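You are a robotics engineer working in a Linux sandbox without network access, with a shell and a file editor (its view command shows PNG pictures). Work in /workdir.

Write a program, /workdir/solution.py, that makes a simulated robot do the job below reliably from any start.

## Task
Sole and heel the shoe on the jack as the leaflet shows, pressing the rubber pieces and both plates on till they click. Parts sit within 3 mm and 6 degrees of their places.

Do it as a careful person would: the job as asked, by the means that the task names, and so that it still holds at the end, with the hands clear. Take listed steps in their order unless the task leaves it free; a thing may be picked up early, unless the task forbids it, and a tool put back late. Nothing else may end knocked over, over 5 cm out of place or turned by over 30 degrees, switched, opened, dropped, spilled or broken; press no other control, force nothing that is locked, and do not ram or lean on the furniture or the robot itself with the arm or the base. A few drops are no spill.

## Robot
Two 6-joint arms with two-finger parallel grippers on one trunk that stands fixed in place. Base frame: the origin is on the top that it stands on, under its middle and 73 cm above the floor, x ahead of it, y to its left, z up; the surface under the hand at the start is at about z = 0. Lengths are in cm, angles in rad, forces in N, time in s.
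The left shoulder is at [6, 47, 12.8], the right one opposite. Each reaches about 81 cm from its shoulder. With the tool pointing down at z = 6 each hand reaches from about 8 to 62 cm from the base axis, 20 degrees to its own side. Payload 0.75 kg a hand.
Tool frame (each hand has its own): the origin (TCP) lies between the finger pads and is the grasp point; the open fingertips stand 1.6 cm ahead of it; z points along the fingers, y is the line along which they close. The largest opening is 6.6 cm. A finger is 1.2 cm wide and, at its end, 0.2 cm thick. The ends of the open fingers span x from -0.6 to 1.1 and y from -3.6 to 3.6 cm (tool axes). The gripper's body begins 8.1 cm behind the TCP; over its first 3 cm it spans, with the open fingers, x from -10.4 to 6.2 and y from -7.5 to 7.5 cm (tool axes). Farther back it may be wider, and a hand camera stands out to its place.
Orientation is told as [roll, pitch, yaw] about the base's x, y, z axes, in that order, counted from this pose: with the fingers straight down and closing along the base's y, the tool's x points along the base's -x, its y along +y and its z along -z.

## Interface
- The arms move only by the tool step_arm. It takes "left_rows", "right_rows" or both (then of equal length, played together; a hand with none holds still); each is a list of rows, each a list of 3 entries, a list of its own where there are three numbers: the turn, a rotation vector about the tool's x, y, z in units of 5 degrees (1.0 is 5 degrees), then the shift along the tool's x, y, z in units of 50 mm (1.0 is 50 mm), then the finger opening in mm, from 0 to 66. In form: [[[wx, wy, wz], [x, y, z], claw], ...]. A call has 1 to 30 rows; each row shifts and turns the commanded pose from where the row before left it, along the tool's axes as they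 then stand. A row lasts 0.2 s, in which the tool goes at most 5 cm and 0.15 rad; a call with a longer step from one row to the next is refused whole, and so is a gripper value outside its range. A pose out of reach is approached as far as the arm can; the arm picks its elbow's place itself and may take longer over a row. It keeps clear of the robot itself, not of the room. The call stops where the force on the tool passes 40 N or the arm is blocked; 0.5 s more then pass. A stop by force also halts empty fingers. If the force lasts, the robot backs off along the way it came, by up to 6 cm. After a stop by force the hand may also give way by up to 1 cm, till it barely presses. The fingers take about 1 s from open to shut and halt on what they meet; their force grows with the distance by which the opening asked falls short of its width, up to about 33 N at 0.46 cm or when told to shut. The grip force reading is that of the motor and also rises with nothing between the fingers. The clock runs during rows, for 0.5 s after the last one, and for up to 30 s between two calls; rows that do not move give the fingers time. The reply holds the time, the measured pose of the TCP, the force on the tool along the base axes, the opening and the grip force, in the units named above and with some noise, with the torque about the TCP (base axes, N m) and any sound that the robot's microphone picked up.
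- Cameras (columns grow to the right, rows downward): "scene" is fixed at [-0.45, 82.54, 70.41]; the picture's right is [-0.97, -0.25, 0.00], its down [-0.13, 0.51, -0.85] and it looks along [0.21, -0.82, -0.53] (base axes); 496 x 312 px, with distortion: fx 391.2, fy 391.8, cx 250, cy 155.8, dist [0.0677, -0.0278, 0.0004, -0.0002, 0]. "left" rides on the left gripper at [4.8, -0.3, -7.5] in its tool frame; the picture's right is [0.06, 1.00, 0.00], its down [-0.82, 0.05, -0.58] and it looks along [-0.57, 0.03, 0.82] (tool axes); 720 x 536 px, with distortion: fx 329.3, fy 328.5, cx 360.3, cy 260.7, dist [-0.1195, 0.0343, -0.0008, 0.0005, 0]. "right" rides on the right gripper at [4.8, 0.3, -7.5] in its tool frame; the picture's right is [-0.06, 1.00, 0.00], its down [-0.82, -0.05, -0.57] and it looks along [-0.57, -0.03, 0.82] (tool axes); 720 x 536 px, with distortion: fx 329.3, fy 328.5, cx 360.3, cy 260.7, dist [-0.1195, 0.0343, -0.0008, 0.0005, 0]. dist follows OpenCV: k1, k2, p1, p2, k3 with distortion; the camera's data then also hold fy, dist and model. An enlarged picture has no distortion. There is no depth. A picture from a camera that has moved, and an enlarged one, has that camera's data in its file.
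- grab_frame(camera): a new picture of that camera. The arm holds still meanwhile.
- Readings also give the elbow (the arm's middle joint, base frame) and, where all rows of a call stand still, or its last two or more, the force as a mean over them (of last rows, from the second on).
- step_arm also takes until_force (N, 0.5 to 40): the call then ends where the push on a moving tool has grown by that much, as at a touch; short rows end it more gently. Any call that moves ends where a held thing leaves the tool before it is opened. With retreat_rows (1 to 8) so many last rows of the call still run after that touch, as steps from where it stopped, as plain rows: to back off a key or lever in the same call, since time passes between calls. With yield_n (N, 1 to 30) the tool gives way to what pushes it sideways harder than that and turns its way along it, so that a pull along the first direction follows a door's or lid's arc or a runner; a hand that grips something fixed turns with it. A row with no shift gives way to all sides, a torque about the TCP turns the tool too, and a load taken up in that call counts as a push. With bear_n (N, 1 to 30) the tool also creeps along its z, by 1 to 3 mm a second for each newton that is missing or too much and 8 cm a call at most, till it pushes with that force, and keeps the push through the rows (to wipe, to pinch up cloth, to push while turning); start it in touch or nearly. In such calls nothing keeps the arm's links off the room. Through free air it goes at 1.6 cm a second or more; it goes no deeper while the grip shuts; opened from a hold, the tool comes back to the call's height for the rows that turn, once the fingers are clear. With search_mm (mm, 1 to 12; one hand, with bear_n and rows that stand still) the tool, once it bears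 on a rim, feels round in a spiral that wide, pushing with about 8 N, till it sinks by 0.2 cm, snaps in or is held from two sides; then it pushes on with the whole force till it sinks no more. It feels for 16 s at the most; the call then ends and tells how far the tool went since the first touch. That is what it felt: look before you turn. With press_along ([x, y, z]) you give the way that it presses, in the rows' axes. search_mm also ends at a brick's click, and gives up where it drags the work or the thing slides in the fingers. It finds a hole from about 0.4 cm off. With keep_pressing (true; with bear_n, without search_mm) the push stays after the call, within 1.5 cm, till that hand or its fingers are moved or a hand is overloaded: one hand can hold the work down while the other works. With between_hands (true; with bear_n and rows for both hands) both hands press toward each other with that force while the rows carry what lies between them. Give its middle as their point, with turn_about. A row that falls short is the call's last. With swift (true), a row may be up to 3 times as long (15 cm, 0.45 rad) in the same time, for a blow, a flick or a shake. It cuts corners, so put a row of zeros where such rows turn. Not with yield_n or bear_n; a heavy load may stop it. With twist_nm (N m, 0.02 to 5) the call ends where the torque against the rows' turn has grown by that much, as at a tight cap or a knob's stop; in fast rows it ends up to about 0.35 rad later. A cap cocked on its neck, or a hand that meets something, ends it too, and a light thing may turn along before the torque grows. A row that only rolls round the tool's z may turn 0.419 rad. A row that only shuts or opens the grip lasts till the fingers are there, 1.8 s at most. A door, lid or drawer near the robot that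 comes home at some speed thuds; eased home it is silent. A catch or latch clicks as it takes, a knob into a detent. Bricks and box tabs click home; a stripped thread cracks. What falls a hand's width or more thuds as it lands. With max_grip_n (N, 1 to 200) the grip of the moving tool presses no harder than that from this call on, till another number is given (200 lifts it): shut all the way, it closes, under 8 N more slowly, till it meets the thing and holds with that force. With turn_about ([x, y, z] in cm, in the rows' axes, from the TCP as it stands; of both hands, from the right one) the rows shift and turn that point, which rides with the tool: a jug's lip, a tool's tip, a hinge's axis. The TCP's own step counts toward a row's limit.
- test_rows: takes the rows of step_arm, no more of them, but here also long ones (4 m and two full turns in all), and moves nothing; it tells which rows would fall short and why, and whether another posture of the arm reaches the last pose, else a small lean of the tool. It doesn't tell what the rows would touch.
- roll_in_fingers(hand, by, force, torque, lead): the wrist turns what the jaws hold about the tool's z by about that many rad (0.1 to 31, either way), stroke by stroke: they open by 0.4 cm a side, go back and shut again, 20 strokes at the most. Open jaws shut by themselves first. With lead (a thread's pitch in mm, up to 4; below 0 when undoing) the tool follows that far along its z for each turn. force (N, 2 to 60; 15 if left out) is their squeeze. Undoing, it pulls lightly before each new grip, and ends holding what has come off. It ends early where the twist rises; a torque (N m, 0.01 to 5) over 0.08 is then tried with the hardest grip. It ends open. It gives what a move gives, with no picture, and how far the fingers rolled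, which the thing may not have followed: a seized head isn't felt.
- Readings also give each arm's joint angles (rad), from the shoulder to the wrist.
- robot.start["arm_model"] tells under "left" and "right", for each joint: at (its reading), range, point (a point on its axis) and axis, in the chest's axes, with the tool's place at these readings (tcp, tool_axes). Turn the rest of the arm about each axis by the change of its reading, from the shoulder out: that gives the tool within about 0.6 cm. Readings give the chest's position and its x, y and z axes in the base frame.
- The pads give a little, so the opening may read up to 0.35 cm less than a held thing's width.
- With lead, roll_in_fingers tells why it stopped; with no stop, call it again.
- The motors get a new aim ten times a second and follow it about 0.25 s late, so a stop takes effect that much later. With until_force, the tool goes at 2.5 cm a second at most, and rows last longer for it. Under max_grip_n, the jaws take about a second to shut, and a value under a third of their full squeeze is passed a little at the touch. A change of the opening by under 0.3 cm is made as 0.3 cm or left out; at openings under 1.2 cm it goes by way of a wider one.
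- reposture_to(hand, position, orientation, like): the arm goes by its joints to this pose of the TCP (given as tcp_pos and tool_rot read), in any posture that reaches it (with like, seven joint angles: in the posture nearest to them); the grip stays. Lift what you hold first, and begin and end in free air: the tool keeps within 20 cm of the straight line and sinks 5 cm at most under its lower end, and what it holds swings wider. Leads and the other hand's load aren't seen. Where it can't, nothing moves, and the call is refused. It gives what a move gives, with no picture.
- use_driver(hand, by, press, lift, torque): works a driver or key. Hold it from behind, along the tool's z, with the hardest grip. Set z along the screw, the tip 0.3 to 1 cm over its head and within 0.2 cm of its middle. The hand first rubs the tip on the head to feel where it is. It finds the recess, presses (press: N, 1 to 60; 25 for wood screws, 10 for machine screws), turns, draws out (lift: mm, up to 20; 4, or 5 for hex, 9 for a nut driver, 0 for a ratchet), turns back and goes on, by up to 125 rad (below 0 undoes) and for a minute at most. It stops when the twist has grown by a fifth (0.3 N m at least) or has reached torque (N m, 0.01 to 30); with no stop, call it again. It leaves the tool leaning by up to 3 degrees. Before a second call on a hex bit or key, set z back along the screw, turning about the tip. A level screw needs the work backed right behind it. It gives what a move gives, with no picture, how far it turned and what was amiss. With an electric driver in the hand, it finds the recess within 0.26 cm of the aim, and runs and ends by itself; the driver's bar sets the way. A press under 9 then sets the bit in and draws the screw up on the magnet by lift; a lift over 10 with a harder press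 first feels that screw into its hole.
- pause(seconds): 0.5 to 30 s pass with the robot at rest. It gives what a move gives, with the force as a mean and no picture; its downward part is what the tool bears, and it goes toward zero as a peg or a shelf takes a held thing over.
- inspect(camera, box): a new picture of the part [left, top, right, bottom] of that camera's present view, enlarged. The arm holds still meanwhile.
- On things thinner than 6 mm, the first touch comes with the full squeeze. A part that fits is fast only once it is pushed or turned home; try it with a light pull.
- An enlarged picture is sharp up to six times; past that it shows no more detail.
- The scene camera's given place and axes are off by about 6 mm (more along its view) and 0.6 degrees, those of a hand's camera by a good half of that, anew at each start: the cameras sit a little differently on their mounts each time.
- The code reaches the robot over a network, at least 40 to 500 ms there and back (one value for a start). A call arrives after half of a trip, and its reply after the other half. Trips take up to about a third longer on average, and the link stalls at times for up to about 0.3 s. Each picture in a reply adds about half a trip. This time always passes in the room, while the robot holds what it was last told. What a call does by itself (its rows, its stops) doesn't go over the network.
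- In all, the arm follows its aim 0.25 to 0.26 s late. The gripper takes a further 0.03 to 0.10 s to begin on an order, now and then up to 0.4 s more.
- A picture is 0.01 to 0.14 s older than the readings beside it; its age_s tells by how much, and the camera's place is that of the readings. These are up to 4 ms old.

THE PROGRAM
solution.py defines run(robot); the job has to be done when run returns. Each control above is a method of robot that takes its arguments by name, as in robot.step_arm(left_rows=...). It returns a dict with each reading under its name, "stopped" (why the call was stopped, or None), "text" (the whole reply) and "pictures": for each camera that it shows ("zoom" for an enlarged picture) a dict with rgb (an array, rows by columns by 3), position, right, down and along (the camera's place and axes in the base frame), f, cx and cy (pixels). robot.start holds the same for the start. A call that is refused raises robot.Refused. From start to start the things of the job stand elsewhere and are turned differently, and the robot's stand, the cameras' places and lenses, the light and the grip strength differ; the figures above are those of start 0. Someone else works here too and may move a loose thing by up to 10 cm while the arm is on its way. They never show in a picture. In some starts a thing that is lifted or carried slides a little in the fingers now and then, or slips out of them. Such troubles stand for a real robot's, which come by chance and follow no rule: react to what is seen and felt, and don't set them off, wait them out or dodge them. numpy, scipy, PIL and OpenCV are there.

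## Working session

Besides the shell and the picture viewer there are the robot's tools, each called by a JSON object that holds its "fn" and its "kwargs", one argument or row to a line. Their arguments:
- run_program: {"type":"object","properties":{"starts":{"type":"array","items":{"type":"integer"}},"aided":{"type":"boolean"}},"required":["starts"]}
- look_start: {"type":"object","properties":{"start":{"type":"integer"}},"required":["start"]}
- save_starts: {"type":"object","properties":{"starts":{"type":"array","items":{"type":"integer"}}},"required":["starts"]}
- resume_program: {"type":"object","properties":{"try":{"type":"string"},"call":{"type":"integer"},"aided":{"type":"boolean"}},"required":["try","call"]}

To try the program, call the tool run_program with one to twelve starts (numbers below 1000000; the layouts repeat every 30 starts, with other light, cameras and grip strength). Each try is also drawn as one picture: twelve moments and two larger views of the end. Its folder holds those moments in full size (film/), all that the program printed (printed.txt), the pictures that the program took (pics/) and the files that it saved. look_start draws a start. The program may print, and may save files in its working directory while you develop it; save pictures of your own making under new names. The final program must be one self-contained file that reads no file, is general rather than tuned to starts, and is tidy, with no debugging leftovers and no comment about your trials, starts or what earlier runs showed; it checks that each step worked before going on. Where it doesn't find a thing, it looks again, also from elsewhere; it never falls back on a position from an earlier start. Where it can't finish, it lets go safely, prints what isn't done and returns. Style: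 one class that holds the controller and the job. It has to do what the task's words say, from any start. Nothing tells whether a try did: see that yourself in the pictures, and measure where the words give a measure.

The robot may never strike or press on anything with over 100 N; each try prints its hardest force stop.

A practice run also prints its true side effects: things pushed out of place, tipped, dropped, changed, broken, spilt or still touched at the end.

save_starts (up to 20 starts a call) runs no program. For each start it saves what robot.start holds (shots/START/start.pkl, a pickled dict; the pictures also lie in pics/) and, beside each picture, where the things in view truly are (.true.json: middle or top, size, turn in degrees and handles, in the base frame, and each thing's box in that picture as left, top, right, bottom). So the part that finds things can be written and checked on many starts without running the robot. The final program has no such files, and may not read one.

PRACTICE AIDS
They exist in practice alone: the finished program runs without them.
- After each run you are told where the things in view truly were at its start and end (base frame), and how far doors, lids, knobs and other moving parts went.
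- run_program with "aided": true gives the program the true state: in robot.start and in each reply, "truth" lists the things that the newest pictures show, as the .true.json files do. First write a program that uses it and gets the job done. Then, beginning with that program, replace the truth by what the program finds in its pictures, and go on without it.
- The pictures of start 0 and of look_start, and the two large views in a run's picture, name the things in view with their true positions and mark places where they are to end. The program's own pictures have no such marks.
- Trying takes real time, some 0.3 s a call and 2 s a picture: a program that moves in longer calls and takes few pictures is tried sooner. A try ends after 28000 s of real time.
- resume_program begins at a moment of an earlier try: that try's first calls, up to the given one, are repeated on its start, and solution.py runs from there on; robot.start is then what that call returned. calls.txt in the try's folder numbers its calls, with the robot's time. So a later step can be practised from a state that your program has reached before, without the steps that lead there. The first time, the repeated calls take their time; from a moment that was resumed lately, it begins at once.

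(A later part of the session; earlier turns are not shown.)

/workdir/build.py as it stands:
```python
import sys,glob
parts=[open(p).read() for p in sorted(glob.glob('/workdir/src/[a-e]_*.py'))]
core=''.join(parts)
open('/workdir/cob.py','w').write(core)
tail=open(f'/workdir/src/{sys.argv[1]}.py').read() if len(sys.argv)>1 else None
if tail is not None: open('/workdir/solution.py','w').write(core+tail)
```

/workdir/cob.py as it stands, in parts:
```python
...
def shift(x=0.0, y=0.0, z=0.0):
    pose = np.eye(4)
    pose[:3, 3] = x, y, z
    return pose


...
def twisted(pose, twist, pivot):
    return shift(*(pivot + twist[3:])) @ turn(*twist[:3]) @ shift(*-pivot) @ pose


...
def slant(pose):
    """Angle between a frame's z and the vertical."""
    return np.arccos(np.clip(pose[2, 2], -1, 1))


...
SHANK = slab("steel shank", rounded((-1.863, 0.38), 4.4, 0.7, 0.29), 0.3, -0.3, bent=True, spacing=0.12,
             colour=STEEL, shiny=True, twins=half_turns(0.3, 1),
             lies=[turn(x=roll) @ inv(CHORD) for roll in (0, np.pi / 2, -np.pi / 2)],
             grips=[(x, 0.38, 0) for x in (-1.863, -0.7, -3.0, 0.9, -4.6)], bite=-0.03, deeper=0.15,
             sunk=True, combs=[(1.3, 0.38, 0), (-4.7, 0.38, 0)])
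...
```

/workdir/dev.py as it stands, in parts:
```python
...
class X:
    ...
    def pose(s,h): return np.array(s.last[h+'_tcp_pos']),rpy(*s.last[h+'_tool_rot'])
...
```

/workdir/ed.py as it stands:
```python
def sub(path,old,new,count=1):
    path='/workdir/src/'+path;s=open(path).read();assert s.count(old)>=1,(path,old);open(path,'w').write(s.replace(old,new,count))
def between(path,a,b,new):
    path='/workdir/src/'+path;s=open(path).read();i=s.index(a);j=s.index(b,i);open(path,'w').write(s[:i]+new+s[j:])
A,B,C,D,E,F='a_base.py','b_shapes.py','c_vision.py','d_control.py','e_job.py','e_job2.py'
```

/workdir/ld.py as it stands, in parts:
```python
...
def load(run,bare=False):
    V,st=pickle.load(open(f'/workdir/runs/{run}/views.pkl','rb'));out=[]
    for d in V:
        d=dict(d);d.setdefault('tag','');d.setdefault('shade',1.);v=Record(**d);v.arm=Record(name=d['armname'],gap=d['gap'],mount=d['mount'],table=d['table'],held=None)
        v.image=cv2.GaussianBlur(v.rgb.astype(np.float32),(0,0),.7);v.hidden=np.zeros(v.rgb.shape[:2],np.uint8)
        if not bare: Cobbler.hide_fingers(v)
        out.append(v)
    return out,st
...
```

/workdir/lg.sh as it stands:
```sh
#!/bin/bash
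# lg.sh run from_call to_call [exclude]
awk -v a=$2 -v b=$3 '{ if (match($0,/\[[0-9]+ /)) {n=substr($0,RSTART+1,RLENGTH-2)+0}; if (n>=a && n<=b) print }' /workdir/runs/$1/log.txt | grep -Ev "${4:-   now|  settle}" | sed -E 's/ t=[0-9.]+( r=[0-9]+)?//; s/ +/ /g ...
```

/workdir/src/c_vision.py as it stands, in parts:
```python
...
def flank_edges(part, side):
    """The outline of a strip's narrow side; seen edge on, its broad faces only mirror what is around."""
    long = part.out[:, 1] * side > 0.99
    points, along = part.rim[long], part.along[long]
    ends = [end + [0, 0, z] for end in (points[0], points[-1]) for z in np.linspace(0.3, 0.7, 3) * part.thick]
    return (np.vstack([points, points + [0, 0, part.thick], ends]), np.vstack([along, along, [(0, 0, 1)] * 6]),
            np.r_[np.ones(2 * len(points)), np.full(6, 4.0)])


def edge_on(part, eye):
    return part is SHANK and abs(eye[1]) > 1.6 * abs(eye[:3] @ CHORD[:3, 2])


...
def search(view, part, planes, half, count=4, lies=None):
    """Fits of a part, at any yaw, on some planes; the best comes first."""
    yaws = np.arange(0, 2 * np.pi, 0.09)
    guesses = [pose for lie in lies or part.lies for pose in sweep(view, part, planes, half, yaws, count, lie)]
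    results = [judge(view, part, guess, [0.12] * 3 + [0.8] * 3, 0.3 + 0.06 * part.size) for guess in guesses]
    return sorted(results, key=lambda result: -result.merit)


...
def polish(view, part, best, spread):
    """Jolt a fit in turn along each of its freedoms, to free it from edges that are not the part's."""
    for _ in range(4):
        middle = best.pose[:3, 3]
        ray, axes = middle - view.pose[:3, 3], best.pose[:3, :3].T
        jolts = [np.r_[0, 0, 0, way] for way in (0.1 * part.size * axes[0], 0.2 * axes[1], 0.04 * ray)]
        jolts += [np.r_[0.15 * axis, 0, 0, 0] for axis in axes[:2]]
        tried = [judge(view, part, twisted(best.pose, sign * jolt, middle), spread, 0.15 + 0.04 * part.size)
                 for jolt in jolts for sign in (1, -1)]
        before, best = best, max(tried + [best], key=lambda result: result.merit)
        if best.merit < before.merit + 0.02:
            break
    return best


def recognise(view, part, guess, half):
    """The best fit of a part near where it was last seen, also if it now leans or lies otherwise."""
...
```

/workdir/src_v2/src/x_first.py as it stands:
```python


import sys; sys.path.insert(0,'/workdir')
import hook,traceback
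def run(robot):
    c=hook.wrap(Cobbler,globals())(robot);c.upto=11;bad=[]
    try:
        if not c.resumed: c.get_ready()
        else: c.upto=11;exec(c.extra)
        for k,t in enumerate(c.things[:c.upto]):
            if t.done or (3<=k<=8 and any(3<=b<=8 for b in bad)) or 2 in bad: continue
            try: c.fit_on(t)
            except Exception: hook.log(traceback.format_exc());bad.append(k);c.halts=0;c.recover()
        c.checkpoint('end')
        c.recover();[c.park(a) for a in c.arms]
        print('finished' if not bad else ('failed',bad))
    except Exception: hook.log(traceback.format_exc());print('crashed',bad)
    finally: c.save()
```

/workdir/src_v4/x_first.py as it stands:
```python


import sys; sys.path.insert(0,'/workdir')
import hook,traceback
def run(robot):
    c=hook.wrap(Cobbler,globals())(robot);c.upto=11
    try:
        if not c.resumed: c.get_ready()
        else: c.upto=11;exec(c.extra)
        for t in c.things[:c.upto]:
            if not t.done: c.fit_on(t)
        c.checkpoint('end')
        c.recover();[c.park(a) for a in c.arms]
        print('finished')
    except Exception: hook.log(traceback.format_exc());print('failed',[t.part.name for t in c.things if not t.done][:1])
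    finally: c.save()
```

```bash
cd /workdir && cat > e2.py <<'E'
from ed import *
sub(C,'''        jolts += [np.r_[0.15 * axis, 0, 0, 0] for axis in axes[:2]]
''','''        jolts += [np.r_[0.15 * axis, 0, 0, 0] for axis in axes[:2]]
        if edge_on(part, best.pose[2]):
            jolts += [np.r_[0, 0, 0, 0.15 * axes[2]], np.r_[0.04 * axes[1], 0, 0, 0], np.r_[0, 0, 0, 0.3 * ray / norm(ray) ** 0.5]]
''')
sub(C,'''    points, along = part.rim[long], part.along[long]
''','''    points, along = part.rim[long] + [0, 0, 0.012], part.along[long]
''')
sub(C,'''points + [0, 0, part.thick], ends])''','''points + [0, 0, part.thick - 0.024], ends])''')
E
PYTHONPATH=. python e2.py && python build.py x_first && cat > t2.py <<'E'
from ld import *
import time
V,st=load('038_start65')
g=search(V[16],SHANK,[shift(28.4,19.2,.7)],(3,3),4,SHANK.lies[1:])[0].pose
g=shift(28.2,18.9,.6)@shift(*-g[:3,3])@g
rng=np.random.default_rng(0)
for k in (16,22,25,27,17):
    v=V[k];o=[];t=time.time()
    for _ in range(5):
        r=recognise(v,SHANK,twisted(g,rng.normal(size=6)*[.03,.03,.04,.3,.3,.5],g[:3,3]),2.5);p=r.pose
        o.append('%.2f %s %.0f'%(r.merit,np.round(p[:3,3],1),np.degrees(slant(p))))
    print(k,' | '.join(o),'%.0fs'%(time.time()-t))
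E
python t2.py
```

```text
16 0.89 [28.2 19.   0.5] 90 | 0.89 [28.2 19.   0.5] 90 | 0.89 [28.1 19.   0.5] 90 | 0.89 [28.1 19.   0.4] 90 | 0.89 [28.2 19.   0.5] 90 4s
22 0.87 [28.2 19.   0.5] 90 | 0.87 [28.2 19.   0.5] 90 | 0.87 [28.2 19.   0.5] 90 | 0.87 [28.2 19.   0.5] 90 | 0.87 [28.2 19.   0.5] 90 4s
25 0.91 [28.3 18.9  0.8] 91 | 0.91 [28.3 18.9  0.8] 91 | 0.91 [28.3 18.9  0.8] 90 | 0.91 [28.3 18.9  0.8] 90 | 0.91 [28.3 18.9  0.8] 91 5s
27 0.83 [28.1 19.   0.5] 90 | 0.83 [28.1 19.   0.5] 90 | 0.83 [28.1 19.   0.5] 90 | 0.83 [28.1 19.   0.5] 90 | 0.83 [28.1 19.   0.5] 90 7s
17 0.46 [28.6 19.1  0.9] 88 | 0.73 [27.9 18.8  0.1] 89 | 0.70 [28.1 18.9  0.4] 89 | 0.44 [28.8 19.2  1.1] 89 | 0.70 [27.9 19.1  0.4] 91 34s
```

```bash
cd /workdir && cat > e2.py <<'E'
from ed import *
sub(C,'''np.r_[0, 0, 0, 0.3 * ray / norm(ray) ** 0.5]''','''np.r_[0, 0, 0, 0.08 * ray]''')
E
PYTHONPATH=. python e2.py && python build.py x_first && (timeout 500 python smoke.py 5 2>&1 | tail -5 | cut -c1-200); cat src/x_first.py
```

```text
                           ~~~~~~~~^^^
  File "/workdir/cob.py", line 2188, in fit_on
    raise Halt(trouble)
cob.Halt: the brass heel plate could not be brought to its seat



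import sys; sys.path.insert(0,'/workdir')
import hook,traceback,os,time,glob
def run(robot):
    c=hook.wrap(Cobbler,globals())(robot);bad=[]
    start=os.getcwd().split('_start')[1].split('_')[0]
    stamp=lambda:os.path.getmtime('/workdir/reload.txt')
    seen=[stamp()]
    def reload():
        if stamp()==seen[0]: return False
        seen[0]=stamp();G=globals()
        exec(compile(''.join(open(f).read() for f in sorted(glob.glob('/workdir/src/[c-e]_*.py'))),'reloaded','exec'),G)
        c.__class__=hook.wrap(G['Cobbler'],G)
        exec(open('/workdir/reload.txt').read(),G,dict(c=c,start=start,bad=bad));hook.log('RELOADED');return True
    order=[[int(x) for x in l.split()[1:]] for l in open('/workdir/order.txt') if l.split()[:1]==[start]] or [range(11)]
    try:
        c.get_ready()
        for k in order[0]:
            t=c.things[k]
            while not (t.done or (3<=k<=8 and any(3<=b<=8 for b in bad)) or 2 in bad or k in bad):
                reload()
                try: c.fit_on(t)
                except Exception:
                    hook.log(traceback.format_exc());c.halts=0;c.save();c.checkpoint('fail');hook.log('WAITING')
                    t0=time.time()
                    while stamp()==seen[0] and time.time()-t0<float(open('/workdir/wait.txt').read()): time.sleep(2)
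                    if not reload(): bad.append(k)
                    c.recover()
        c.checkpoint('end')
        c.recover();[c.park(a) for a in c.arms]
        print('finished' if not bad else ('failed',bad))
    except Exception: hook.log(traceback.format_exc());print('crashed',bad)
    finally: c.save()
```

{"fn": "run_program", "kwargs": {
  "starts": [95,106]
}}

```text
start 95: the program ran to its end; ended at 1971 s after 896 calls; force stops 0; side effects: none; picture: runs/039_start95/film.png
truly, at the start (base frame, cm): steel shank middle [28.4, 19.2, 0.7], turned -144.0 degrees; cork filler middle [41.6, 33.8, 2.0], turned -91.0 degrees; leather outsole middle [26.8, 43.7, 1.2], turned -39.0 degrees; brown heel lift middle [24.9, -20.4, 2.1], turned -101.0 degrees; tan heel lift middle [34.1, -22.2, 2.1], turned -101.0 degrees; brown heel lift middle [32.3, -31.3, 2.1], turned -101.0 degrees; tan heel lift middle [23.1, -29.4, 2.1], turned -101.0 degrees; rubber heel piece middle [21.3, -38.5, 2.1], turned -101.0 degrees; brass heel plate middle [31.1, -37.7, 1.8], turned -101.0 degrees; steel toe plate middle [30.0, -43.4, 2.0], turned -101.0 degrees; rubber grip pad middle [41.4, 24.6, 1.8], turned -91.0 degrees; lasted shoe middle [27.5, 4.0, 10.3], turned -90.0 degrees; heel parts board middle [27.7, -30.5, 0.9], turned -101.0 degrees; leaflet middle [61.5, -14.6, 13.3], turned -93.0 degrees; sole parts board middle [35.7, 35.4, 1.8], turned -91.0 degrees
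truly, at the end (base frame, cm): steel shank middle [17.4, 23.9, 0.7], turned 44.0 degrees; cork filler middle [27.4, -1.9, 14.8], turned -90.0 degrees; leather outsole middle [27.5, 4.0, 14.4], turned -90.0 degrees; brown heel lift middle [27.5, 12.9, 14.0], turned -90.0 degrees; tan heel lift middle [27.5, 13.0, 15.5], turned -90.0 degrees; brown heel lift middle [27.5, 12.9, 15.0], turned -90.0 degrees; tan heel lift middle [27.5, 13.0, 14.5], turned -92.0 degrees; rubber heel piece middle [27.5, 12.9, 16.1], turned -90.0 degrees; brass heel plate middle [27.6, 14.9, 16.3], turned -90.0 degrees; steel toe plate middle [27.0, -7.0, 15.7], turned -90.0 degrees; rubber grip pad middle [27.4, -1.6, 15.5], turned -90.0 degrees; sole parts board middle [35.7, 35.4, 1.8], turned -91.0 degrees; heel parts board middle [27.7, -30.6, 0.9], turned -101.0 degrees
('failed', [0])

start 106: the program ran to its end; ended at 1121 s after 627 calls; force stops 0; side effects: none; picture: runs/039_start106/film.png
truly, at the start (base frame, cm): steel shank middle [37.6, 55.7, 0.3], turned -22.0 degrees; cork filler middle [32.0, 37.5, 2.0], turned -90.0 degrees; leather outsole middle [36.3, 26.0, 1.5], turned 158.0 degrees; brown heel lift middle [14.2, -13.9, 2.1], turned -96.0 degrees; tan heel lift middle [23.6, -14.8, 2.1], turned -96.0 degrees; brown heel lift middle [22.6, -24.0, 2.1], turned -96.0 degrees; tan heel lift middle [13.3, -23.1, 2.1], turned -96.0 degrees; rubber heel piece middle [12.4, -32.2, 2.1], turned -96.0 degrees; brass heel plate middle [22.0, -30.5, 1.8], turned -96.0 degrees; steel toe plate middle [21.5, -36.3, 2.0], turned -96.0 degrees; lasted shoe middle [22.5, 9.0, 10.3], turned -90.0 degrees; sole parts board middle [26.0, 39.0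, 1.8], turned -90.0 degrees; heel parts board middle [17.9, -23.7, 0.9], turned -96.0 degrees; leaflet middle [53.0, -9.6, 13.3], turned -86.0 degrees
truly, at the end (base frame, cm): steel shank middle [22.8, 10.9, 13.9], turned -90.0 degrees; cork filler middle [22.4, 3.2, 14.8], turned -90.0 degrees; leather outsole middle [22.4, 9.0, 14.4], turned -90.0 degrees; brown heel lift middle [22.6, 17.9, 15.0], turned -90.0 degrees; tan heel lift middle [22.5, 17.9, 14.5], turned -90.0 degrees; brown heel lift middle [22.5, 17.9, 14.0], turned -90.0 degrees; tan heel lift middle [22.6, 17.9, 15.5], turned -90.0 degrees; rubber heel piece middle [22.5, 17.9, 16.1], turned -90.0 degrees; brass heel plate middle [22.5, 19.9, 16.3], turned -90.0 degrees; steel toe plate middle [22.0, -2.0, 15.7], turned -90.0 degrees; rubber grip pad middle [22.4, 3.4, 15.5], turned -90.0 degrees; sole parts board middle [26.0, 39.0, 1.8], turned -90.0 degrees; heel parts board middle [17.9, -23.6, 0.9], turned -96.0 degrees; lasted shoe middle [22.5, 9.0, 10.3], turned -90.0 degrees
finished
```

```bash
cd /workdir; cat o2.sh ov.sh; grep -n "HALT\|PLAN\|plan" runs/039_start95/log.txt 2>/dev/null | head -30 | cut -c1-200; ls runs/039_start95 | head -20
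```

```text
#!/bin/bash
# o2.sh RUN from to [include-regex] [width]
./lg.sh $1 $2 $3 "route|  settle|  lower|take comm|stops so far: [^,]*, the hardest at [0-9]* N.]" | grep -E "${4:-.}" | sed -E 's/array//; s/entry [0-9.]+ //; s/(\.[0-9]{2})[0-9]+/\1/g; s/\[ /[/g; s/ \]/]/g' | cut -c1-${5:-135}
#!/bin/bash
# overview of a run
grep -E "${2:-CHECKPOINT|HALT|thread|nudge|felt|heard|stopped|robot.s body|Error|plan|at part|gripped}" runs/$1/log.txt | sed -E 's/ r=[0-9]+//; s/ +/ /g; s/\b0\./\./g; s/([0-9]\.[0-9]{2})[0-9]+/\1/g; s/(\.[0-9]{2})[0-9]+/\1/g; s/\[ /[/g; s/ \]/]/g' | cut -c1-${3:-125}
53:[42 t=88 r=146] plan steel shank left cost 2.29 tilt 41 [ 0.324 -0.05   0.269] w 0.30 ('via', array([16.721, 24.079,  0.804]), False)
71:[64 t=187 r=284] plan steel shank left cost 1.85 tilt 14 [-0.3   -0.261  0.057] w 0.30 ('via', array([17.   , 24.   ,  0.726]), False)
88:[82 t=263 r=405] plan steel shank left cost 1.78 tilt 0 [-0.048 -0.38   0.142] w 0.30 ('via', array([17.   , 24.   ,  0.726]), False)
109:[105 t=332 r=507] plan steel shank left cost 1.78 tilt 0 [-0.048 -0.38   0.142] w 0.30 ('via', array([17.   , 24.   ,  0.726]), False)
124:[122 t=393 r=610] plan steel shank left cost 1.78 tilt 0 [-0.048 -0.38   0.142] w 0.30 ('via', array([17.   , 24.   ,  0.726]), False)
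139:[138 t=453 r=705] plan steel shank left cost 1.78 tilt 0 [-0.048 -0.38   0.142] w 0.30 ('via', array([17.   , 24.   ,  0.726]), False)
155:[156 t=518 r=808] plan steel shank left cost 1.78 tilt 0 [-0.048 -0.38   0.142] w 0.30 ('via', array([17.   , 24.   ,  0.726]), False)
171:[174 t=583 r=915] plan steel shank left cost 1.78 tilt 0 [-0.048 -0.38   0.142] w 0.30 ('via', array([17.   , 24.   ,  0.726]), False)
187:[192 t=646 r=1017] plan steel shank left cost 1.78 tilt 0 [-0.048 -0.38   0.142] w 0.30 ('via', array([17.   , 24.   ,  0.726]), False)
205:[211 t=707 r=1120] plan steel shank left cost 1.78 tilt 0 [-0.048 -0.38   0.142] w 0.30 ('via', array([17.   , 24.   ,  0.726]), False)
220:[228 t=766 r=1214] plan steel shank left cost 1.78 tilt 0 [-0.048 -0.38   0.142] w 0.30 ('via', array([17.   , 24.   ,  0.726]), False)
237:[247 t=825 r=1302] plan steel shank left cost 1.78 tilt 0 [-0.048 -0.38   0.142] w 0.30 ('via', array([17.   , 24.   ,  0.726]), False)
252:[264 t=882 r=1394] plan steel shank left cost 1.78 tilt 0 [-0.048 -0.38   0.142] w 0.30 ('via', array([17.   , 24.   ,  0.726]), False)
268:[281 t=939 r=1487] plan steel shank left cost 1.78 tilt 0 [-0.048 -0.38   0.142] w 0.30 ('via', array([17.   , 24.   ,  0.726]), False)
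285:[300 t=999 r=1581] plan steel shank left cost 1.78 tilt 0 [-0.048 -0.38   0.142] w 0.30 ('via', array([17.   , 24.   ,  0.726]), False)
300:[316 t=1056 r=1661] plan steel shank left cost 1.78 tilt 0 [-0.048 -0.38   0.142] w 0.30 ('via', array([17.   , 24.   ,  0.726]), False)
329:[335 t=1110 r=1729] plan cork filler left cost 0.67 tilt 14 [ 0.266 -0.     0.219] w 4.79 
375:[381 t=1179 r=1816] plan leather outsole left cost 0.32 tilt 14 [-3.016  0.338 -0.846] w 5.87 
413:[416 t=1245 r=1936] plan brown heel lift right cost 0.80 tilt 34 [0.104 0.    0.382] w 6.16 
452:[453 t=1302 r=2027] plan tan heel lift right cost 1.38 tilt 28 [0.121 0.    0.331] w 6.16 
457:[457 t=1310 r=2039] plan tan heel lift right cost 1.06 tilt 34 [0.104 0.    0.382] w 6.16 
505:[500 t=1372 r=2147] plan brown heel lift right cost 0.79 tilt 34 [0.104 0.    0.382] w 6.16 
609:[601 t=1499 r=2399] plan tan heel lift right cost 0.83 tilt 34 [0.104 0.    0.382] w 6.16 
646:[635 t=1545 r=2487] plan rubber heel piece right cost 2.10 tilt 7 [0.642 0.    0.21 ] w 6.16 ('via', array([ 13., -12.,   0.]), False)
665:[656 t=1606 r=2567] plan rubber heel piece left cost 0.43 tilt 14 [0.224 0.    0.269] w 6.16 
722:[713 t=1692 r=2718] plan brass heel plate right cost 1.65 tilt 0 [ 0.  -0.   0.1] w 2.63 ('via', array([ 13. , -16. ,   0.4]), False)
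739:[731 t=1731 r=2772] plan brass heel plate right cost 1.49 tilt 0 [ 0.  -0.   0.1] w 2.63 ('via', array([ 13. , -16. ,   0.4]), False)
744:[735 t=1738 r=2781] plan brass heel plate left cost 0.36 tilt 14 [-0.    -0.266  0.219] w 2.63 
802:[794 t=1826 r=2934] plan rubber grip pad left cost 0.22 tilt 14 [0.131 0.    0.219] w 5.38 
849:[840 t=1897 r=3104] plan steel toe plate right cost 0.57 tilt 0 [ 0.    -0.257  0.1  ] w 2.71 
calls.txt
ck_333.pkl
ck_335.pkl
ck_381.pkl
ck_416.pkl
ck_42.pkl
ck_453.pkl
ck_497.pkl
ck_601.pkl
ck_635.pkl
ck_713.pkl
ck_794.pkl
ck_840.pkl
ck_893.pkl
film
film.png
log.txt
pics
printed.txt
solution.py
```

```bash
cd /workdir && ./o2.sh 039_start95 42 125 . 170 | head -70
```

```text
[42] assign leather outsole .70 [26.51 43.58 1.09] 8
[42] assign rubber grip pad .95 [41.15 24.46 1.39] 2
[42] assign cork filler .95 [41.53 33.64 1.69] 4
[42] assign steel toe plate .94 [30.03 -43.46 .93] 1
[42] assign tan heel lift .93 [23.03 -29.38 1.52] 2
[42] assign brass heel plate .91 [30.94 -37.76 1.88] 3
[42] assign tan heel lift .87 [34.02 -22.40 1.45] 3
[42] assign brown heel lift .87 [24.69 -20.43 1.87] 1
[42] assign rubber heel piece .86 [21.00 -38.51 1.66] 1
[42] assign steel shank .85 [27.97 19.03 1.63] 90
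[42] board .86 [27.64 -30.56 -.14]
[42] board .75 [35.42 35.41 -.23]
[42] posts [np.float64(.15), np.float64(.16)]
[42] posts [np.float64(.45), np.float64(.16)]
[42] CHECKPOINT 42 steel shank
[42] plan steel shank left cost 2.29 tilt 41 [.32 -.05 .26] w .30 ('via', ([16.72, 24.07, .80]), False)
[45] examine 16 steel shank merit .78 sup .85 seen 1.00 [28.11 19.01 .56] slant 89.7
[47] examine 17 steel shank merit .70 sup .79 seen 1.00 [27.65 18.72 .13] slant 89.4
[49] examine 18 steel shank merit .76 sup .82 seen 1.00 [28.01 18.95 .46] slant 90.0
[54] at part ground .16 [.00 .00 -.00 -.14 . .15] [2.2 1. 8.1]
[56] gripped .16 .3 [-.00 -.00 .00 .07 -.15 .01] [1.1 2.3 6.5]
[64] plan steel shank left cost 1.85 tilt 14 [-.3 -.26 .05] w .30 ('via', ([17. , 24. , .72]), False)
[66] examine 19 steel shank merit .61 sup .63 seen 1.00 [16.58 24.20 .84] slant 89.1
[68] examine 20 steel shank merit .65 sup .68 seen 1.00 [16.58 24.13 .82] slant 87.9
[70] examine 21 steel shank merit .54 sup .57 seen 1.00 [16.54 24.17 .55] slant 89.1
[75] at part ground .34 [.00 .00 .00 .07 -.04 .33] [1.1 -.8 9.7]
[76] gripped .16 .3 [-.00 -.01 .00 .28 -.17 .01] [-4.2 2.2 18.5]
[82] plan steel shank left cost 1.78 tilt 0 [-.04 -.38 .14] w .30 ('via', ([17. , 24. , .72]), False)
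[84] examine 22 steel shank merit .76 sup .80 seen 1.00 [17.05 23.92 .87] slant 89.8
[86] examine 23 steel shank merit .73 sup .74 seen 1.00 [17.11 23.86 .76] slant 89.4
[88] examine 24 steel shank merit .66 sup .68 seen 1.00 [17.13 23.81 .68] slant 89.6
[97] at part ground .29 [.00 .00 -.00 -.06 .12 .28] [-.9 .8 7.5]
[99] gripped .16 .3 [-.00 .00 -.00 .00 -.05 .00] [-.3 2.3 2.5]
[105] plan steel shank left cost 1.78 tilt 0 [-.04 -.38 .14] w .30 ('via', ([17. , 24. , .72]), False)
[107] examine 25 steel shank merit .70 sup .76 seen 1.00 [17.10 23.79 .87] slant 89.7
[109] examine 26 steel shank merit .76 sup .77 seen 1.00 [17.16 23.73 .67] slant 89.7
[111] examine 27 steel shank merit .69 sup .75 seen 1.00 [17.19 23.67 .66] slant 89.5
[114] at part ground .28 [.00 .00 .00 -.00 .10 .21] [.2 -1.7 5.2]
[116] gripped .16 .3 [.00 -.00 -.00 .01 .00 .00] [1.1 -5.3 5.]
[122] plan steel shank left cost 1.78 tilt 0 [-.04 -.38 .14] w .30 ('via', ([17. , 24. , .72]), False)
[124] examine 28 steel shank merit .71 sup .77 seen 1.00 [17.27 23.66 .84] slant 89.5
```

```bash
cd /workdir && ./ov.sh 039_start95 "CHECKPOINT|HALT|thread|nudge|heard|stopped|robot.s body|Error" | tail -n +3 | cut -c1-130; echo; ./ov.sh 039_start106 "CHECKPOINT|HALT|thread|nudge|heard|stopped|robot.s body|Error|via" | cut -c1-130
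```

```text
[335 t=1110] CHECKPOINT 335 cork filler
[381 t=1179] CHECKPOINT 381 leather outsole
[405 t=1232] thread [. .] miss 1.0 entry 3.08 oh .73 [.02 .03 2.09 .02 .05 2.06] [-.5 1.3 2.2]
[416 t=1245] CHECKPOINT 416 brown heel lift
[446 t=1294] thread [. .] miss .7 entry 2.58 oh .16 [-.12 -.01 1.24 -.12 -. 1.25] [-7.4 -15.1 -3.6]
[453 t=1302] CHECKPOINT 453 tan heel lift
[482 t=1350] thread [. .] miss .7 entry 2.08 oh .24 [-.11 .11 1.97 -.11 .11 1.95] [7.5 14.1 5.8]
[490 t=1360] thread [.05 -.05] miss .6 entry 2.08 oh .24 [-.04 -.02 1.80 -.04 -.02 1.78] [-.1 -1.4 3.1]
[497 t=1367] CHECKPOINT 497 brown heel lift
[533 t=1423] thread [. .] miss .8 entry 1.58 oh .20 [.01 -.08 1.81 .01 -.06 1.76] [7.3 17. 5.8]
[541 t=1431] thread [-.00 .07] miss .3 entry 1.58 oh .21 [-.27 .21 1.75 -.27 .19 1.74] [5.8 11.6 14.8]
[549 t=1441] thread [.09 -.00] miss .9 entry 1.58 oh .20 [-.16 -.01 1.73 -.16 -.01 1.72] [1. .6 6.2]
[556 t=1447] thread [.17 .06] miss .7 entry 1.58 oh .20 [.20 .10 1.80 .20 .10 1.76] [7.9 17. 6.5]
[566 t=1458] thread [.07 .05] miss .8 entry 1.58 oh .22 [-.26 .22 1.76 -.26 .20 1.75] [6.1 10.6 14.3]
[578 t=1472] thread [.17 -.01] miss 1.8 entry 1.58 oh .22 [-.11 -.01 1.73 -.11 -.01 1.72] [. 1.7 7.9]
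[594 t=1491] thread [.27 .03] miss 1.8 entry 1.58 oh .22 [.09 -.05 .9 .09 -.04 .89] [9. 18.1 1.5]
[601 t=1499] CHECKPOINT 601 tan heel lift
[628 t=1538] thread [. .] miss 1.0 entry 1.08 oh .18 [-.00 -.02 .16 -.00 -.02 .15] [5.3 12. 2.6]
[635 t=1545] CHECKPOINT 635 rubber heel piece
[688 t=1663] thread [.5 .] miss .8 entry .58 oh -.08 [.51 .03 .57 .51 .02 .62] [4.8 -13.2 8.7]
[696 t=1672] thread [-.00 -.01] miss .7 entry .58 oh -.08 [.05 -.01 .17 .05 -.02 .18] [.7 -.9 4.9]
 [711 t=1689.5] step_arm ['heard: snap']
[713 t=1692] CHECKPOINT 713 brass heel plate
[768 t=1796] thread [.5 .] miss .6 entry .40 oh -.14 [.50 -.05 .55 .50 -.05 .48] [7.5 -5.7 10.4]
[779 t=1809] thread [-.00 .02] miss .5 entry .40 oh -.20 [-.03 .01 .07 -.03 .01 .08] [6.8 -9.2 5.7]
 [792 t=1823.9] step_arm ['heard: snap']
[794 t=1826] CHECKPOINT 794 rubber grip pad
[816 t=1864] thread [.5 .] miss .8 entry .45 oh .18 [.61 .06 .42 .61 .06 .46] [7. -12.9 7.1]
[823 t=1875] thread [-.05 -.03] miss .4 entry .45 oh .18 [-.02 .00 .16 -.02 .01 .18] [3.8 -5.5 14.6]
 [838 t=1894.6] step_arm ['heard: snap']
[840 t=1897] CHECKPOINT 840 steel toe plate
[872 t=1940] thread [.5 .] miss .9 entry .42 oh -.12 [.41 -.05 .24 .41 -.05 .26] [. 2. 12.5]
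[879 t=1950] thread [.04 .02] miss .8 entry .42 oh -.03 [.00 .10 .22 .00 .10 .19] [2.3 5. 14.2]
 [891 t=1963.3] step_arm ['heard: snap']
[893 t=1966] CHECKPOINT 893 end

[43 t=102] CHECKPOINT 43 steel shank
[99 t=208] CHECKPOINT 99 cork filler
[142 t=274] CHECKPOINT 142 leather outsole
[165 t=327] thread [. .] miss .6 entry 3.08 oh .31 [-.1 -.02 2.38 -.1 -.02 2.38] [.5 -1.5 3.6]
[175 t=340] CHECKPOINT 175 brown heel lift
[206 t=397] thread [. .] miss 1.3 entry 2.58 oh .15 [-.07 -.02 1.82 -.07 -.02 1.82] [.6 3.7 3.5]
[213 t=405] CHECKPOINT 213 tan heel lift
[238 t=462] thread [. .] miss .6 entry 2.08 oh .17 [-.02 .01 1.43 -.02 .01 1.42] [.9 -1.1 4.8]
[245 t=470] CHECKPOINT 245 brown heel lift
[273 t=522] thread [. .] miss .9 entry 1.58 oh .22 [.05 .01 .95 .05 . .95] [.7 -.8 4.5]
[280 t=532] CHECKPOINT 280 tan heel lift
[288 t=547] HALT the tan heel lift is not where it was
[327 t=620] thread [. .] miss .4 entry 1.08 oh .09 [.07 -.04 .53 .07 -.05 .55] [1.5 2.4 5.]
[334 t=630] CHECKPOINT 334 rubber heel piece
[334 t=630] plan rubber heel piece right cost 1.79 tilt 0 [.49 . .15] w 6.16 ('via', array([37., -4., .]), False)
[359 t=702] HALT the rubber heel piece has moved
[387 t=763] thread [.5 .] miss .4 entry .58 oh -.06 [.62 .07 .53 .62 .07 .51] [-.2 4. 17.9]
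[395 t=775] thread [-.06 -.03] miss .7 entry .58 oh -.05 [.05 .10 .53 .05 .11 .56] [1.7 3.4 16.5]
[402 t=782] thread [-.08 -.13] miss .8 entry .58 oh -.05 [-.05 -.03 .21 -.05 -.02 .19] [1.1 2.5 15.]
 [414 t=796.6] step_arm ['heard: snap']
[416 t=799] CHECKPOINT 416 brass heel plate
[416 t=799] plan brass heel plate right cost 1.51 tilt 0 [. -. .1] w 2.63 ('via', array([37. , -4. , .4]), False)
[435 t=838] plan brass heel plate right cost 1.32 tilt 0 [. -. .1] w 2.63 ('via', array([37. , -4. , .4]), False)
[468 t=896] thread [.5 .] miss .4 entry .40 oh .01 [.57 .07 .41 .50 .07 .53] [.4 -2.6 21.1]
[478 t=911] thread [-.01 -.03] miss .7 entry .40 oh .17 [-.01 -.01 .22 -.02 -.01 .21] [1.1 -3.6 19.1]
[485 t=920] thread [.57 .00] miss .4 entry .40 oh .17 [.59 .04 .41 .57 .04 .45] [1.5 -.2 21.1]
[491 t=928] thread [.06 .01] miss .5 entry .40 oh .13 [.09 -.00 .37 .09 -.00 .40] [4.3 -5. 10.6]
[498 t=935] thread [-.05 .11] miss .3 entry .40 oh .12 [-.01 .13 .28 -.02 .14 .39] [.4 .4 20.3]
[505 t=942] thread [-.06 -.13] miss .6 entry .40 oh .11 [.04 -.10 .18 .04 -.10 .17] [1.4 -1.9 16.8]
 [515 t=953.9] step_arm ['heard: snap']
[517 t=956] CHECKPOINT 517 rubber grip pad
[521 t=966] HALT the rubber grip pad is not where it was
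[548 t=1011] thread [.5 .] miss .9 entry .45 oh .20 [.54 .05 .47 .54 .03 .53] [4.7 -13.8 8.4]
[555 t=1021] thread [-.02 -.02] miss .9 entry .45 oh .17 [-.03 -.01 .13 -.03 -.00 .17] [.3 . 6.2]
 [569 t=1039.8] step_arm ['heard: snap']
[571 t=1042] CHECKPOINT 571 steel toe plate
[603 t=1091] thread [.5 .] miss .7 entry .42 oh -.09 [.49 .01 .29 .49 .01 .29] [.6 1. 8.7]
[609 t=1096] thread [.00 -.00] miss .7 entry .42 oh -.03 [-.04 -.06 .15 -.04 -.06 .15] [-.6 1. 11.7]
 [622 t=1112.8] step_arm ['heard: snap']
[624 t=1115] CHECKPOINT 624 end
```

```bash
cd /workdir && ./o2.sh 039_start106 280 300 "examine|assign|HALT|plan" 150; ./o2.sh 039_start106 334 372 "examine|assign|HALT|plan" 150;  ./o2.sh 039_start106 517 532 "examine|assign|HALT|plan" 150; ./o2.sh 039_start106 43 43 assign
```

```text
[282] assign tan heel lift .65 [43.58 23.04 .05] 6
[282] plan tan heel lift left cost .19 tilt 7 [.33 . .16] w 6.16 
[284] examine 61 tan heel lift merit .03 sup .07 seen .94 [43.50 23.09 -.12] slant 8.1
[286] examine 62 tan heel lift merit .01 sup .04 seen 1.00 [43.35 22.57 -.09] slant 3.3
[288] examine 63 tan heel lift merit .03 sup .07 seen 1.00 [43.67 22.82 .07] slant 13.3
[288] HALT the tan heel lift is not where it was
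[293] assign tan heel lift .90 [12.47 -22.61 1.65] 1
[293] assign rubber heel piece .76 [11.62 -31.75 1.64] 1
[293] plan tan heel lift left cost 1.20 tilt 41 [.88 . .43] w 6.16 
[296] examine 65 tan heel lift merit .70 sup .74 seen .91 [12.5 -22.62 1.78] slant 2.4
[298] examine 66 tan heel lift merit .80 sup .85 seen .89 [12.45 -22.59 1.71] slant .2
[300] examine 67 tan heel lift merit .82 sup .89 seen 1.00 [12.45 -22.64 1.75] slant .4
[334] plan rubber heel piece right cost 1.79 tilt 0 [.49 . .15] w 6.16 ('via', ([37., -4., .]), False)
[337] examine 72 rubber heel piece merit .87 sup .92 seen .96 [11.58 -31.66 1.72] slant .2
[339] examine 73 rubber heel piece merit .84 sup .87 seen .95 [11.56 -31.68 1.69] slant .2
[341] examine 74 rubber heel piece merit .82 sup .86 seen 1.00 [11.56 -31.63 1.74] slant .3
[352] plan rubber heel piece left cost .32 tilt 21 [.82 . .32] w 6.16 
[355] examine 75 rubber heel piece merit .83 sup .91 seen .92 [36.55 -4.71 -.16] slant .9
[357] examine 76 rubber heel piece merit .02 sup .08 seen 1.00 [35.47 -6.21 .95] slant 6.1
[359] examine 77 rubber heel piece merit .03 sup .13 seen .86 [36.97 -3.79 2.14] slant 9.3
[359] HALT the rubber heel piece has moved
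[363] plan rubber heel piece left cost .63 tilt 21 [.82 . .32] w 6.16 
[366] examine 78 rubber heel piece merit .70 sup .87 seen .66 [33.85 -9.95 -.14] slant .4
[368] examine 79 rubber heel piece merit .76 sup .82 seen 1.00 [33.89 -9.89 -.12] slant .3
[370] examine 80 rubber heel piece merit .72 sup .83 seen .69 [33.90 -9.89 -.13] slant .2
[521] examine 111 rubber grip pad merit .40 sup .55 seen .53 [23.89 18.74 1.73] slant 9.2
[521] HALT the rubber grip pad is not where it was
[525] assign rubber grip pad .57 [31.01 28.78 1.66] 9
[525] plan rubber grip pad left cost .06 tilt 0 [-.13 . .1] w 5.38 
[527] examine 113 rubber grip pad merit .81 sup .84 seen .92 [31. 28.66 1.63] slant .6
[529] examine 114 rubber grip pad merit .78 sup .81 seen 1.00 [31.03 28.66 1.68] slant .8
[531] examine 115 rubber grip pad merit .72 sup .76 seen 1.00 [30.97 28.66 1.66] slant .7
[43] assign steel toe plate .91 [20.66 -36.30 .96] 2
[43] assign tan heel lift .90 [22.70 -14.52 1.58] 2
[43] assign brass heel plate .89 [21.12 -30.19 1.48] 5
[43] assign leather outsole .56 [35.15 26.05 1.04] 4
[43] assign brown heel lift .83 [21.86 -23.66 1.72] 3
[43] assign cork filler .82 [30.86 37.85 1.69] 4
[43] assign steel shank .82 [35.91 55.80 .76] 12
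[43] assign rubber grip pad .54 [23.84 18.98 1.27] 3
[43] assign brown heel lift .36 [13.42 -14.11 1.78] 3
```

```bash
cd /workdir && cat src/e_job.py | grep -v '^ *self.say('; sed -n 1,15p src/e_job2.py
```

```text
    # ------------------------------------------------------------------------ finding the things

    def go_look(self, arm, target, distance, headings=None, aslant=0.0):
        """Bring a hand's camera to look at a point; false if it cannot get there."""
        self.park(self.other(arm))
        q = self.vantage(arm, np.array(target, float), distance, headings, aslant)
        if q is not None:
            self.grip(arm, OPEN)
            self.travel(arm, q)
        return q is not None

    def find_leaflet(self):
        """Find the leaflet's stand; until then all the room that it may take up is kept clear of."""
        stands = [shift(x, -22) @ turn(z=yaw) for x in np.arange(45, 69, 3) for yaw in np.arange(-2.0, -1.1, 0.14)]
        fits = []
        for y in (-26, -12, -38):
            if all(result.support < 0.55 for result in fits) and self.go_look(self.right, (46, y, 9), 42, (0.0,), 0.8):
                view = self.photo(self.right)
                guesses = sweep(view, LEAFLET, [stand @ LEAFLET_FACE for stand in stands], (26, 0.5), (0.0,), 5)
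                results = [fit(view, LEAFLET, guess, [0.01, 0.01, 0.1, 2.5, 2.5, 0.3], 1.5) for guess in guesses]
                fits += [result for result in results if result.support > 0.48 and result.seen > 0.3]
        if fits:
            best = max(fits, key=lambda result: result.support * min(result.seen, 0.6))
            self.furniture["leaflet"] = [block(best.pose, (-21.5, -14.5, -10), (21.5, 14.5, 0.5))]
            self.screens.append(carry(best.pose, LEAFLET.rim))

    def table_view(self, arm, around=None):
        """A picture in which the shoe, its jack and the leaflet are blanked out."""
        view = self.photo(arm, around)
        top = carry(self.shoe @ SHOE.seat, SHOE.rim[::4])
        for screen in self.screens + [np.vstack([top, top * [1, 1, 0] + [0, 0, 1.5]])]:
            if carry(inv(view.pose), screen)[:, 2].min() > 1:
                hide(view, cv2.convexHull(project(view, screen).astype(np.float32))[:, 0], 3)
        return view

    def survey(self, spots, least=0.35):
        """Look down at some places of the table, and keep what may be parts as hints."""
        views = []
        for spot in spots:
            for arm in self.arms if spot[1] > 0 else self.arms[::-1]:
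                if self.go_look(arm, (*spot, 1.0), 34, (0.0, np.pi)):
                    views.append((spot, self.table_view(arm)))
                    break
        grid = np.array([(x, y, 0.0) for x in range(8, 50, 2) for y in range(-56, 58, 2)])
        for arm in self.arms:
            tones = [tone(pixels_at(view.image, project(view, grid))[in_sight(view, grid), 0])
                     for _, view in views if view.arm is arm]
            if arm.table is None and tones:
                arm.table = np.median(np.vstack(tones), axis=0)
        kinds = {thing.part.name: thing.part for thing in self.things if not thing.done}
        for spot, view in views:
            view.table, plane = view.arm.table, shift(*spot, 1.2)
            for part in kinds.values():
                results = search(view, part, [plane], (22, 33), 8 if part.shiny else 4)
                results += search_by_holes(view, part, plane) if part is TOE else []
                self.hints += [Record(part=part, pose=result.pose, merit=result.merit) for result in results
                               if result.pose[0, 3] > 2 and abs(result.pose[1, 3]) < 65]
        self.assign(least)
        return views

    def assign(self, least):
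        """Give each thing that is missing the best hint that no other thing accounts for."""
        def accounts_for(thing, hint):
            inner = carry(hint.pose, hint.part.inner)
            if thing.part.name == hint.part.name and hint.part is not OUTSOLE:
                return norm(thing.pose[:2, 3] - hint.pose[:2, 3]) < 2.5 or under(thing.part, thing.pose, inner).mean() > 0.3
            return under(thing.part, thing.pose, inner, 0.3).mean() > 0.7 and (hint.merit < 0.7 or hint.part.colour is thing.part.colour)

        for hint in sorted(self.hints, key=lambda hint: -hint.merit - 0.3 * (hint.part is OUTSOLE)):
            known = [thing for thing in self.things if thing.pose is not None]
            wanted = [thing for thing in self.things if thing.pose is None and thing.part.name == hint.part.name]
            if wanted and hint.merit > least and not any(accounts_for(thing, hint) for thing in known):
                wanted[0].pose, wanted[0].view, wanted[0].sure = hint.pose, None, hint.merit > 0.72

    def find_boards(self):
        """Survey the table; the boards that the parts lie on, with their posts, are things to keep clear of."""
        views = self.survey(SPOTS[:6])
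        results = [result for spot, view in views for result in search(view, BOARD, [shift(*spot)], (22, 22))]
        boards = []
        for result in sorted(results, key=lambda result: -result.merit):
            if result.merit > 0.45 and all(norm(result.pose[:3, 3] - board[:3, 3]) > 17.5 for board in boards):
                boards.append(shift(z=-result.pose[2, 3]) @ upright(result.pose))
        self.furniture["boards"] = [block(board, (-14, -9, 0), (14, 9, BOARD.thick)) for board in boards[:2]]
        for board in boards[:2]:
            ways = [board, board @ turn(z=np.pi)]
            fits = [[fit(view, POSTS, way, [0.01, 0.01, 0.03, 0.3, 0.3, 0.2], 0.5) for _, view in views] for way in ways]
            merits = [sum(one.support * one.seen for one in way) / (0.3 + sum(one.seen for one in way)) for way in fits]
            if max(merits) > 0.3:
                self.furniture["posts"] += [block(ways[np.argmax(merits)], (a, b, 0), (c, d, top))
                                            for a, b, c, d, top in SOLE_POSTS]

    def forget(self, thing):
        """A thing is not, or no longer, where it was thought to be; only a sure place tells where to seek it."""
        self.hints = [hint for hint in self.hints if hint.part.name != thing.part.name
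                      or norm(hint.pose[:2, 3] - thing.pose[:2, 3]) > 2.5]
        if thing.sure:
            thing.last, thing.looked = thing.pose, []
        thing.pose, thing.view = None, None

    def look_at(self, target, distance, aslant=0.0):
        """Bring the camera of whichever hand gets there to look at a point; gives that arm, or None."""
        for arm in self.arms if target[1] > 0 else self.arms[::-1]:
            if self.go_look(arm, target, distance, None, aslant):
                return arm
        return None
```

```bash
cd /workdir && sed -n '/^TOE = /,$p' src/b_shapes.py | cut -c1-170; grep -n '"shoe"\]\s*=\|"shoe":' -A6 src/d_control.py | cut -c1-170 | head -30
```

```text
TOE = slab("steel toe plate", [(9.63, -3.755), (10.45, -3.28), (11.1, -2.795), (11.55, -2.34), (11.97, -1.865),
                               (12.345, -1.23), (12.345, 0.0), (11.97, 0.74), (11.55, 1.305), (11.1, 1.84),
                               (10.45, 2.47), (9.63, 3.07)], 0.4, 2.305, marks=holes(TOE_PINS), spacing=0.15,
           colour=STEEL, shiny=True, grips=[(11, -0.6, np.pi / 2)],
           places=TOE_PINS, entry=TOE_PIN_TOP - 2.305, press=[(10.65, -0.44), (10.65, 0.1), (10.65, -1.0)])
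LEAFLET_ORDER = [SHANK, CORK, OUTSOLE, *LIFTS, RUBBER, BRASS, PAD, TOE]

# The boards' posts: corners (x, y, x, y) and height.
SOLE_POSTS = [(3.3, -6.7, 7.7, -2.3, 3.6), (-10.3, -6.05, -7.2, -2.95, 1.8), (-5.1, 4.8, -4.1, 7.2, 3.6),
              (-12.9, 4.8, -11.9, 7.2, 1.8), (-0.1, 4.7, 3.1, 7.3, 1.8), (9.3, 4.7, 12.1, 7.3, 1.8)]
BOARD = slab("board", rounded((0, 0), 14, 9, 0.0), 0.8, spacing=0.4, colour=WHITE)
POSTS = sketch(pieces=[(post, post.seat) for post in (slab("post", [(a, b), (c, b), (c, d), (a, d)], 0.0, top)
                                                      for a, b, c, d, top in SOLE_POSTS)])
LEAFLET = slab("leaflet", rounded((0, 0), 21, 14.85, 0.0), 0.0, spacing=0.7)
LEAFLET_FACE = shift(0, -5.56, 13.5) @ turn(x=np.radians(68))


def footing(layers, part):
    """Of the layers on the shoe, the one that a part is to rest on, and its model less the edges that are covered."""
    top = max(k for k, layer in enumerate(layers) if under(layer.part, layer.pose, [part.seat[:3, 3]])[0])
    base, pose = layers[top].part, layers[top].pose

    def bare(points, margin):
        covered = [under(later.part, later.pose, carry(pose, points), margin) for later in layers[top + 1:]]
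        return ~np.any(covered + [np.zeros(len(points), bool)], axis=0)

    marks = bare(base.marks, 0.1)
    changes = dict(weight=base.weight * bare(base.rim, 0.3), marks=base.marks[marks], marks_along=base.marks_along[marks],
                   details=base.details[bare(base.details[:, 0], 0.3)])
    return layers[top], Record(**{**vars(base), **changes})


def pins_for(part):
    """A model of the pins that a part goes onto, in the shoe frame."""
    return sketch(pins=[(foot, foot + [0, 0, part.entry]) for foot in part.places if not part.pegs])
26:        self.furniture = {"shoe": [block(np.eye(4), (15, -22, 0), (35, 25, 17))],
27-                          "leaflet": [block(np.eye(4), (46, -60, 0), (75, 12, 27))], "boards": [], "posts": []}
28-        self.things = [self.new_thing(part) for part in LEAFLET_ORDER]
29-        self.sightings, self.hints, self.screens = [], [], []
30-        self.clicked, self.searches, self.stumped = False, 0, 0
31-        self.note(robot.start)
32-
--
474:                self.furniture["shoe"] = self.shoe_blocks()
475-                target = carry(self.shoe, (-5 * np.cos(k * np.pi / 2), 0, 1.5))
476-                heading = turn_of(self.shoe)[2] + k * np.pi / 2
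477-                q = self.vantage(arm, target, 21, (heading - 0.2, heading, heading + 0.2))
478-                if q is not None:
479-                    self.travel(arm, q)
480-                    self.seek_shoe(self.mount_camera(arm), (4, 4), np.arange(-0.16, 0.17, 0.04))
--
483:        self.furniture["shoe"] = self.shoe_blocks()
484-
485-    def shoe_blocks(self):
486-        found = [block(self.shoe, (-12.6, -4.7, -SEAT_HEIGHT), (12.6, 4.7, 1.5 - SEAT_HEIGHT)),
487-                 block(self.shoe, (-11, -3, -SEAT_HEIGHT), (11, 3, -3))] + blocks_of(SHOE, self.shoe @ SHOE.seat, 7.5)
488-        for pins, top in ((HEEL_PINS, HEEL_PIN_TOP), (TOE_PINS, TOE_PIN_TOP)):
489-            found.append(block(self.shoe, (*np.min(pins, axis=0) - PIN_RADIUS, 0), (*np.max(pins, axis=0) + PIN_RADIUS, top)))
```

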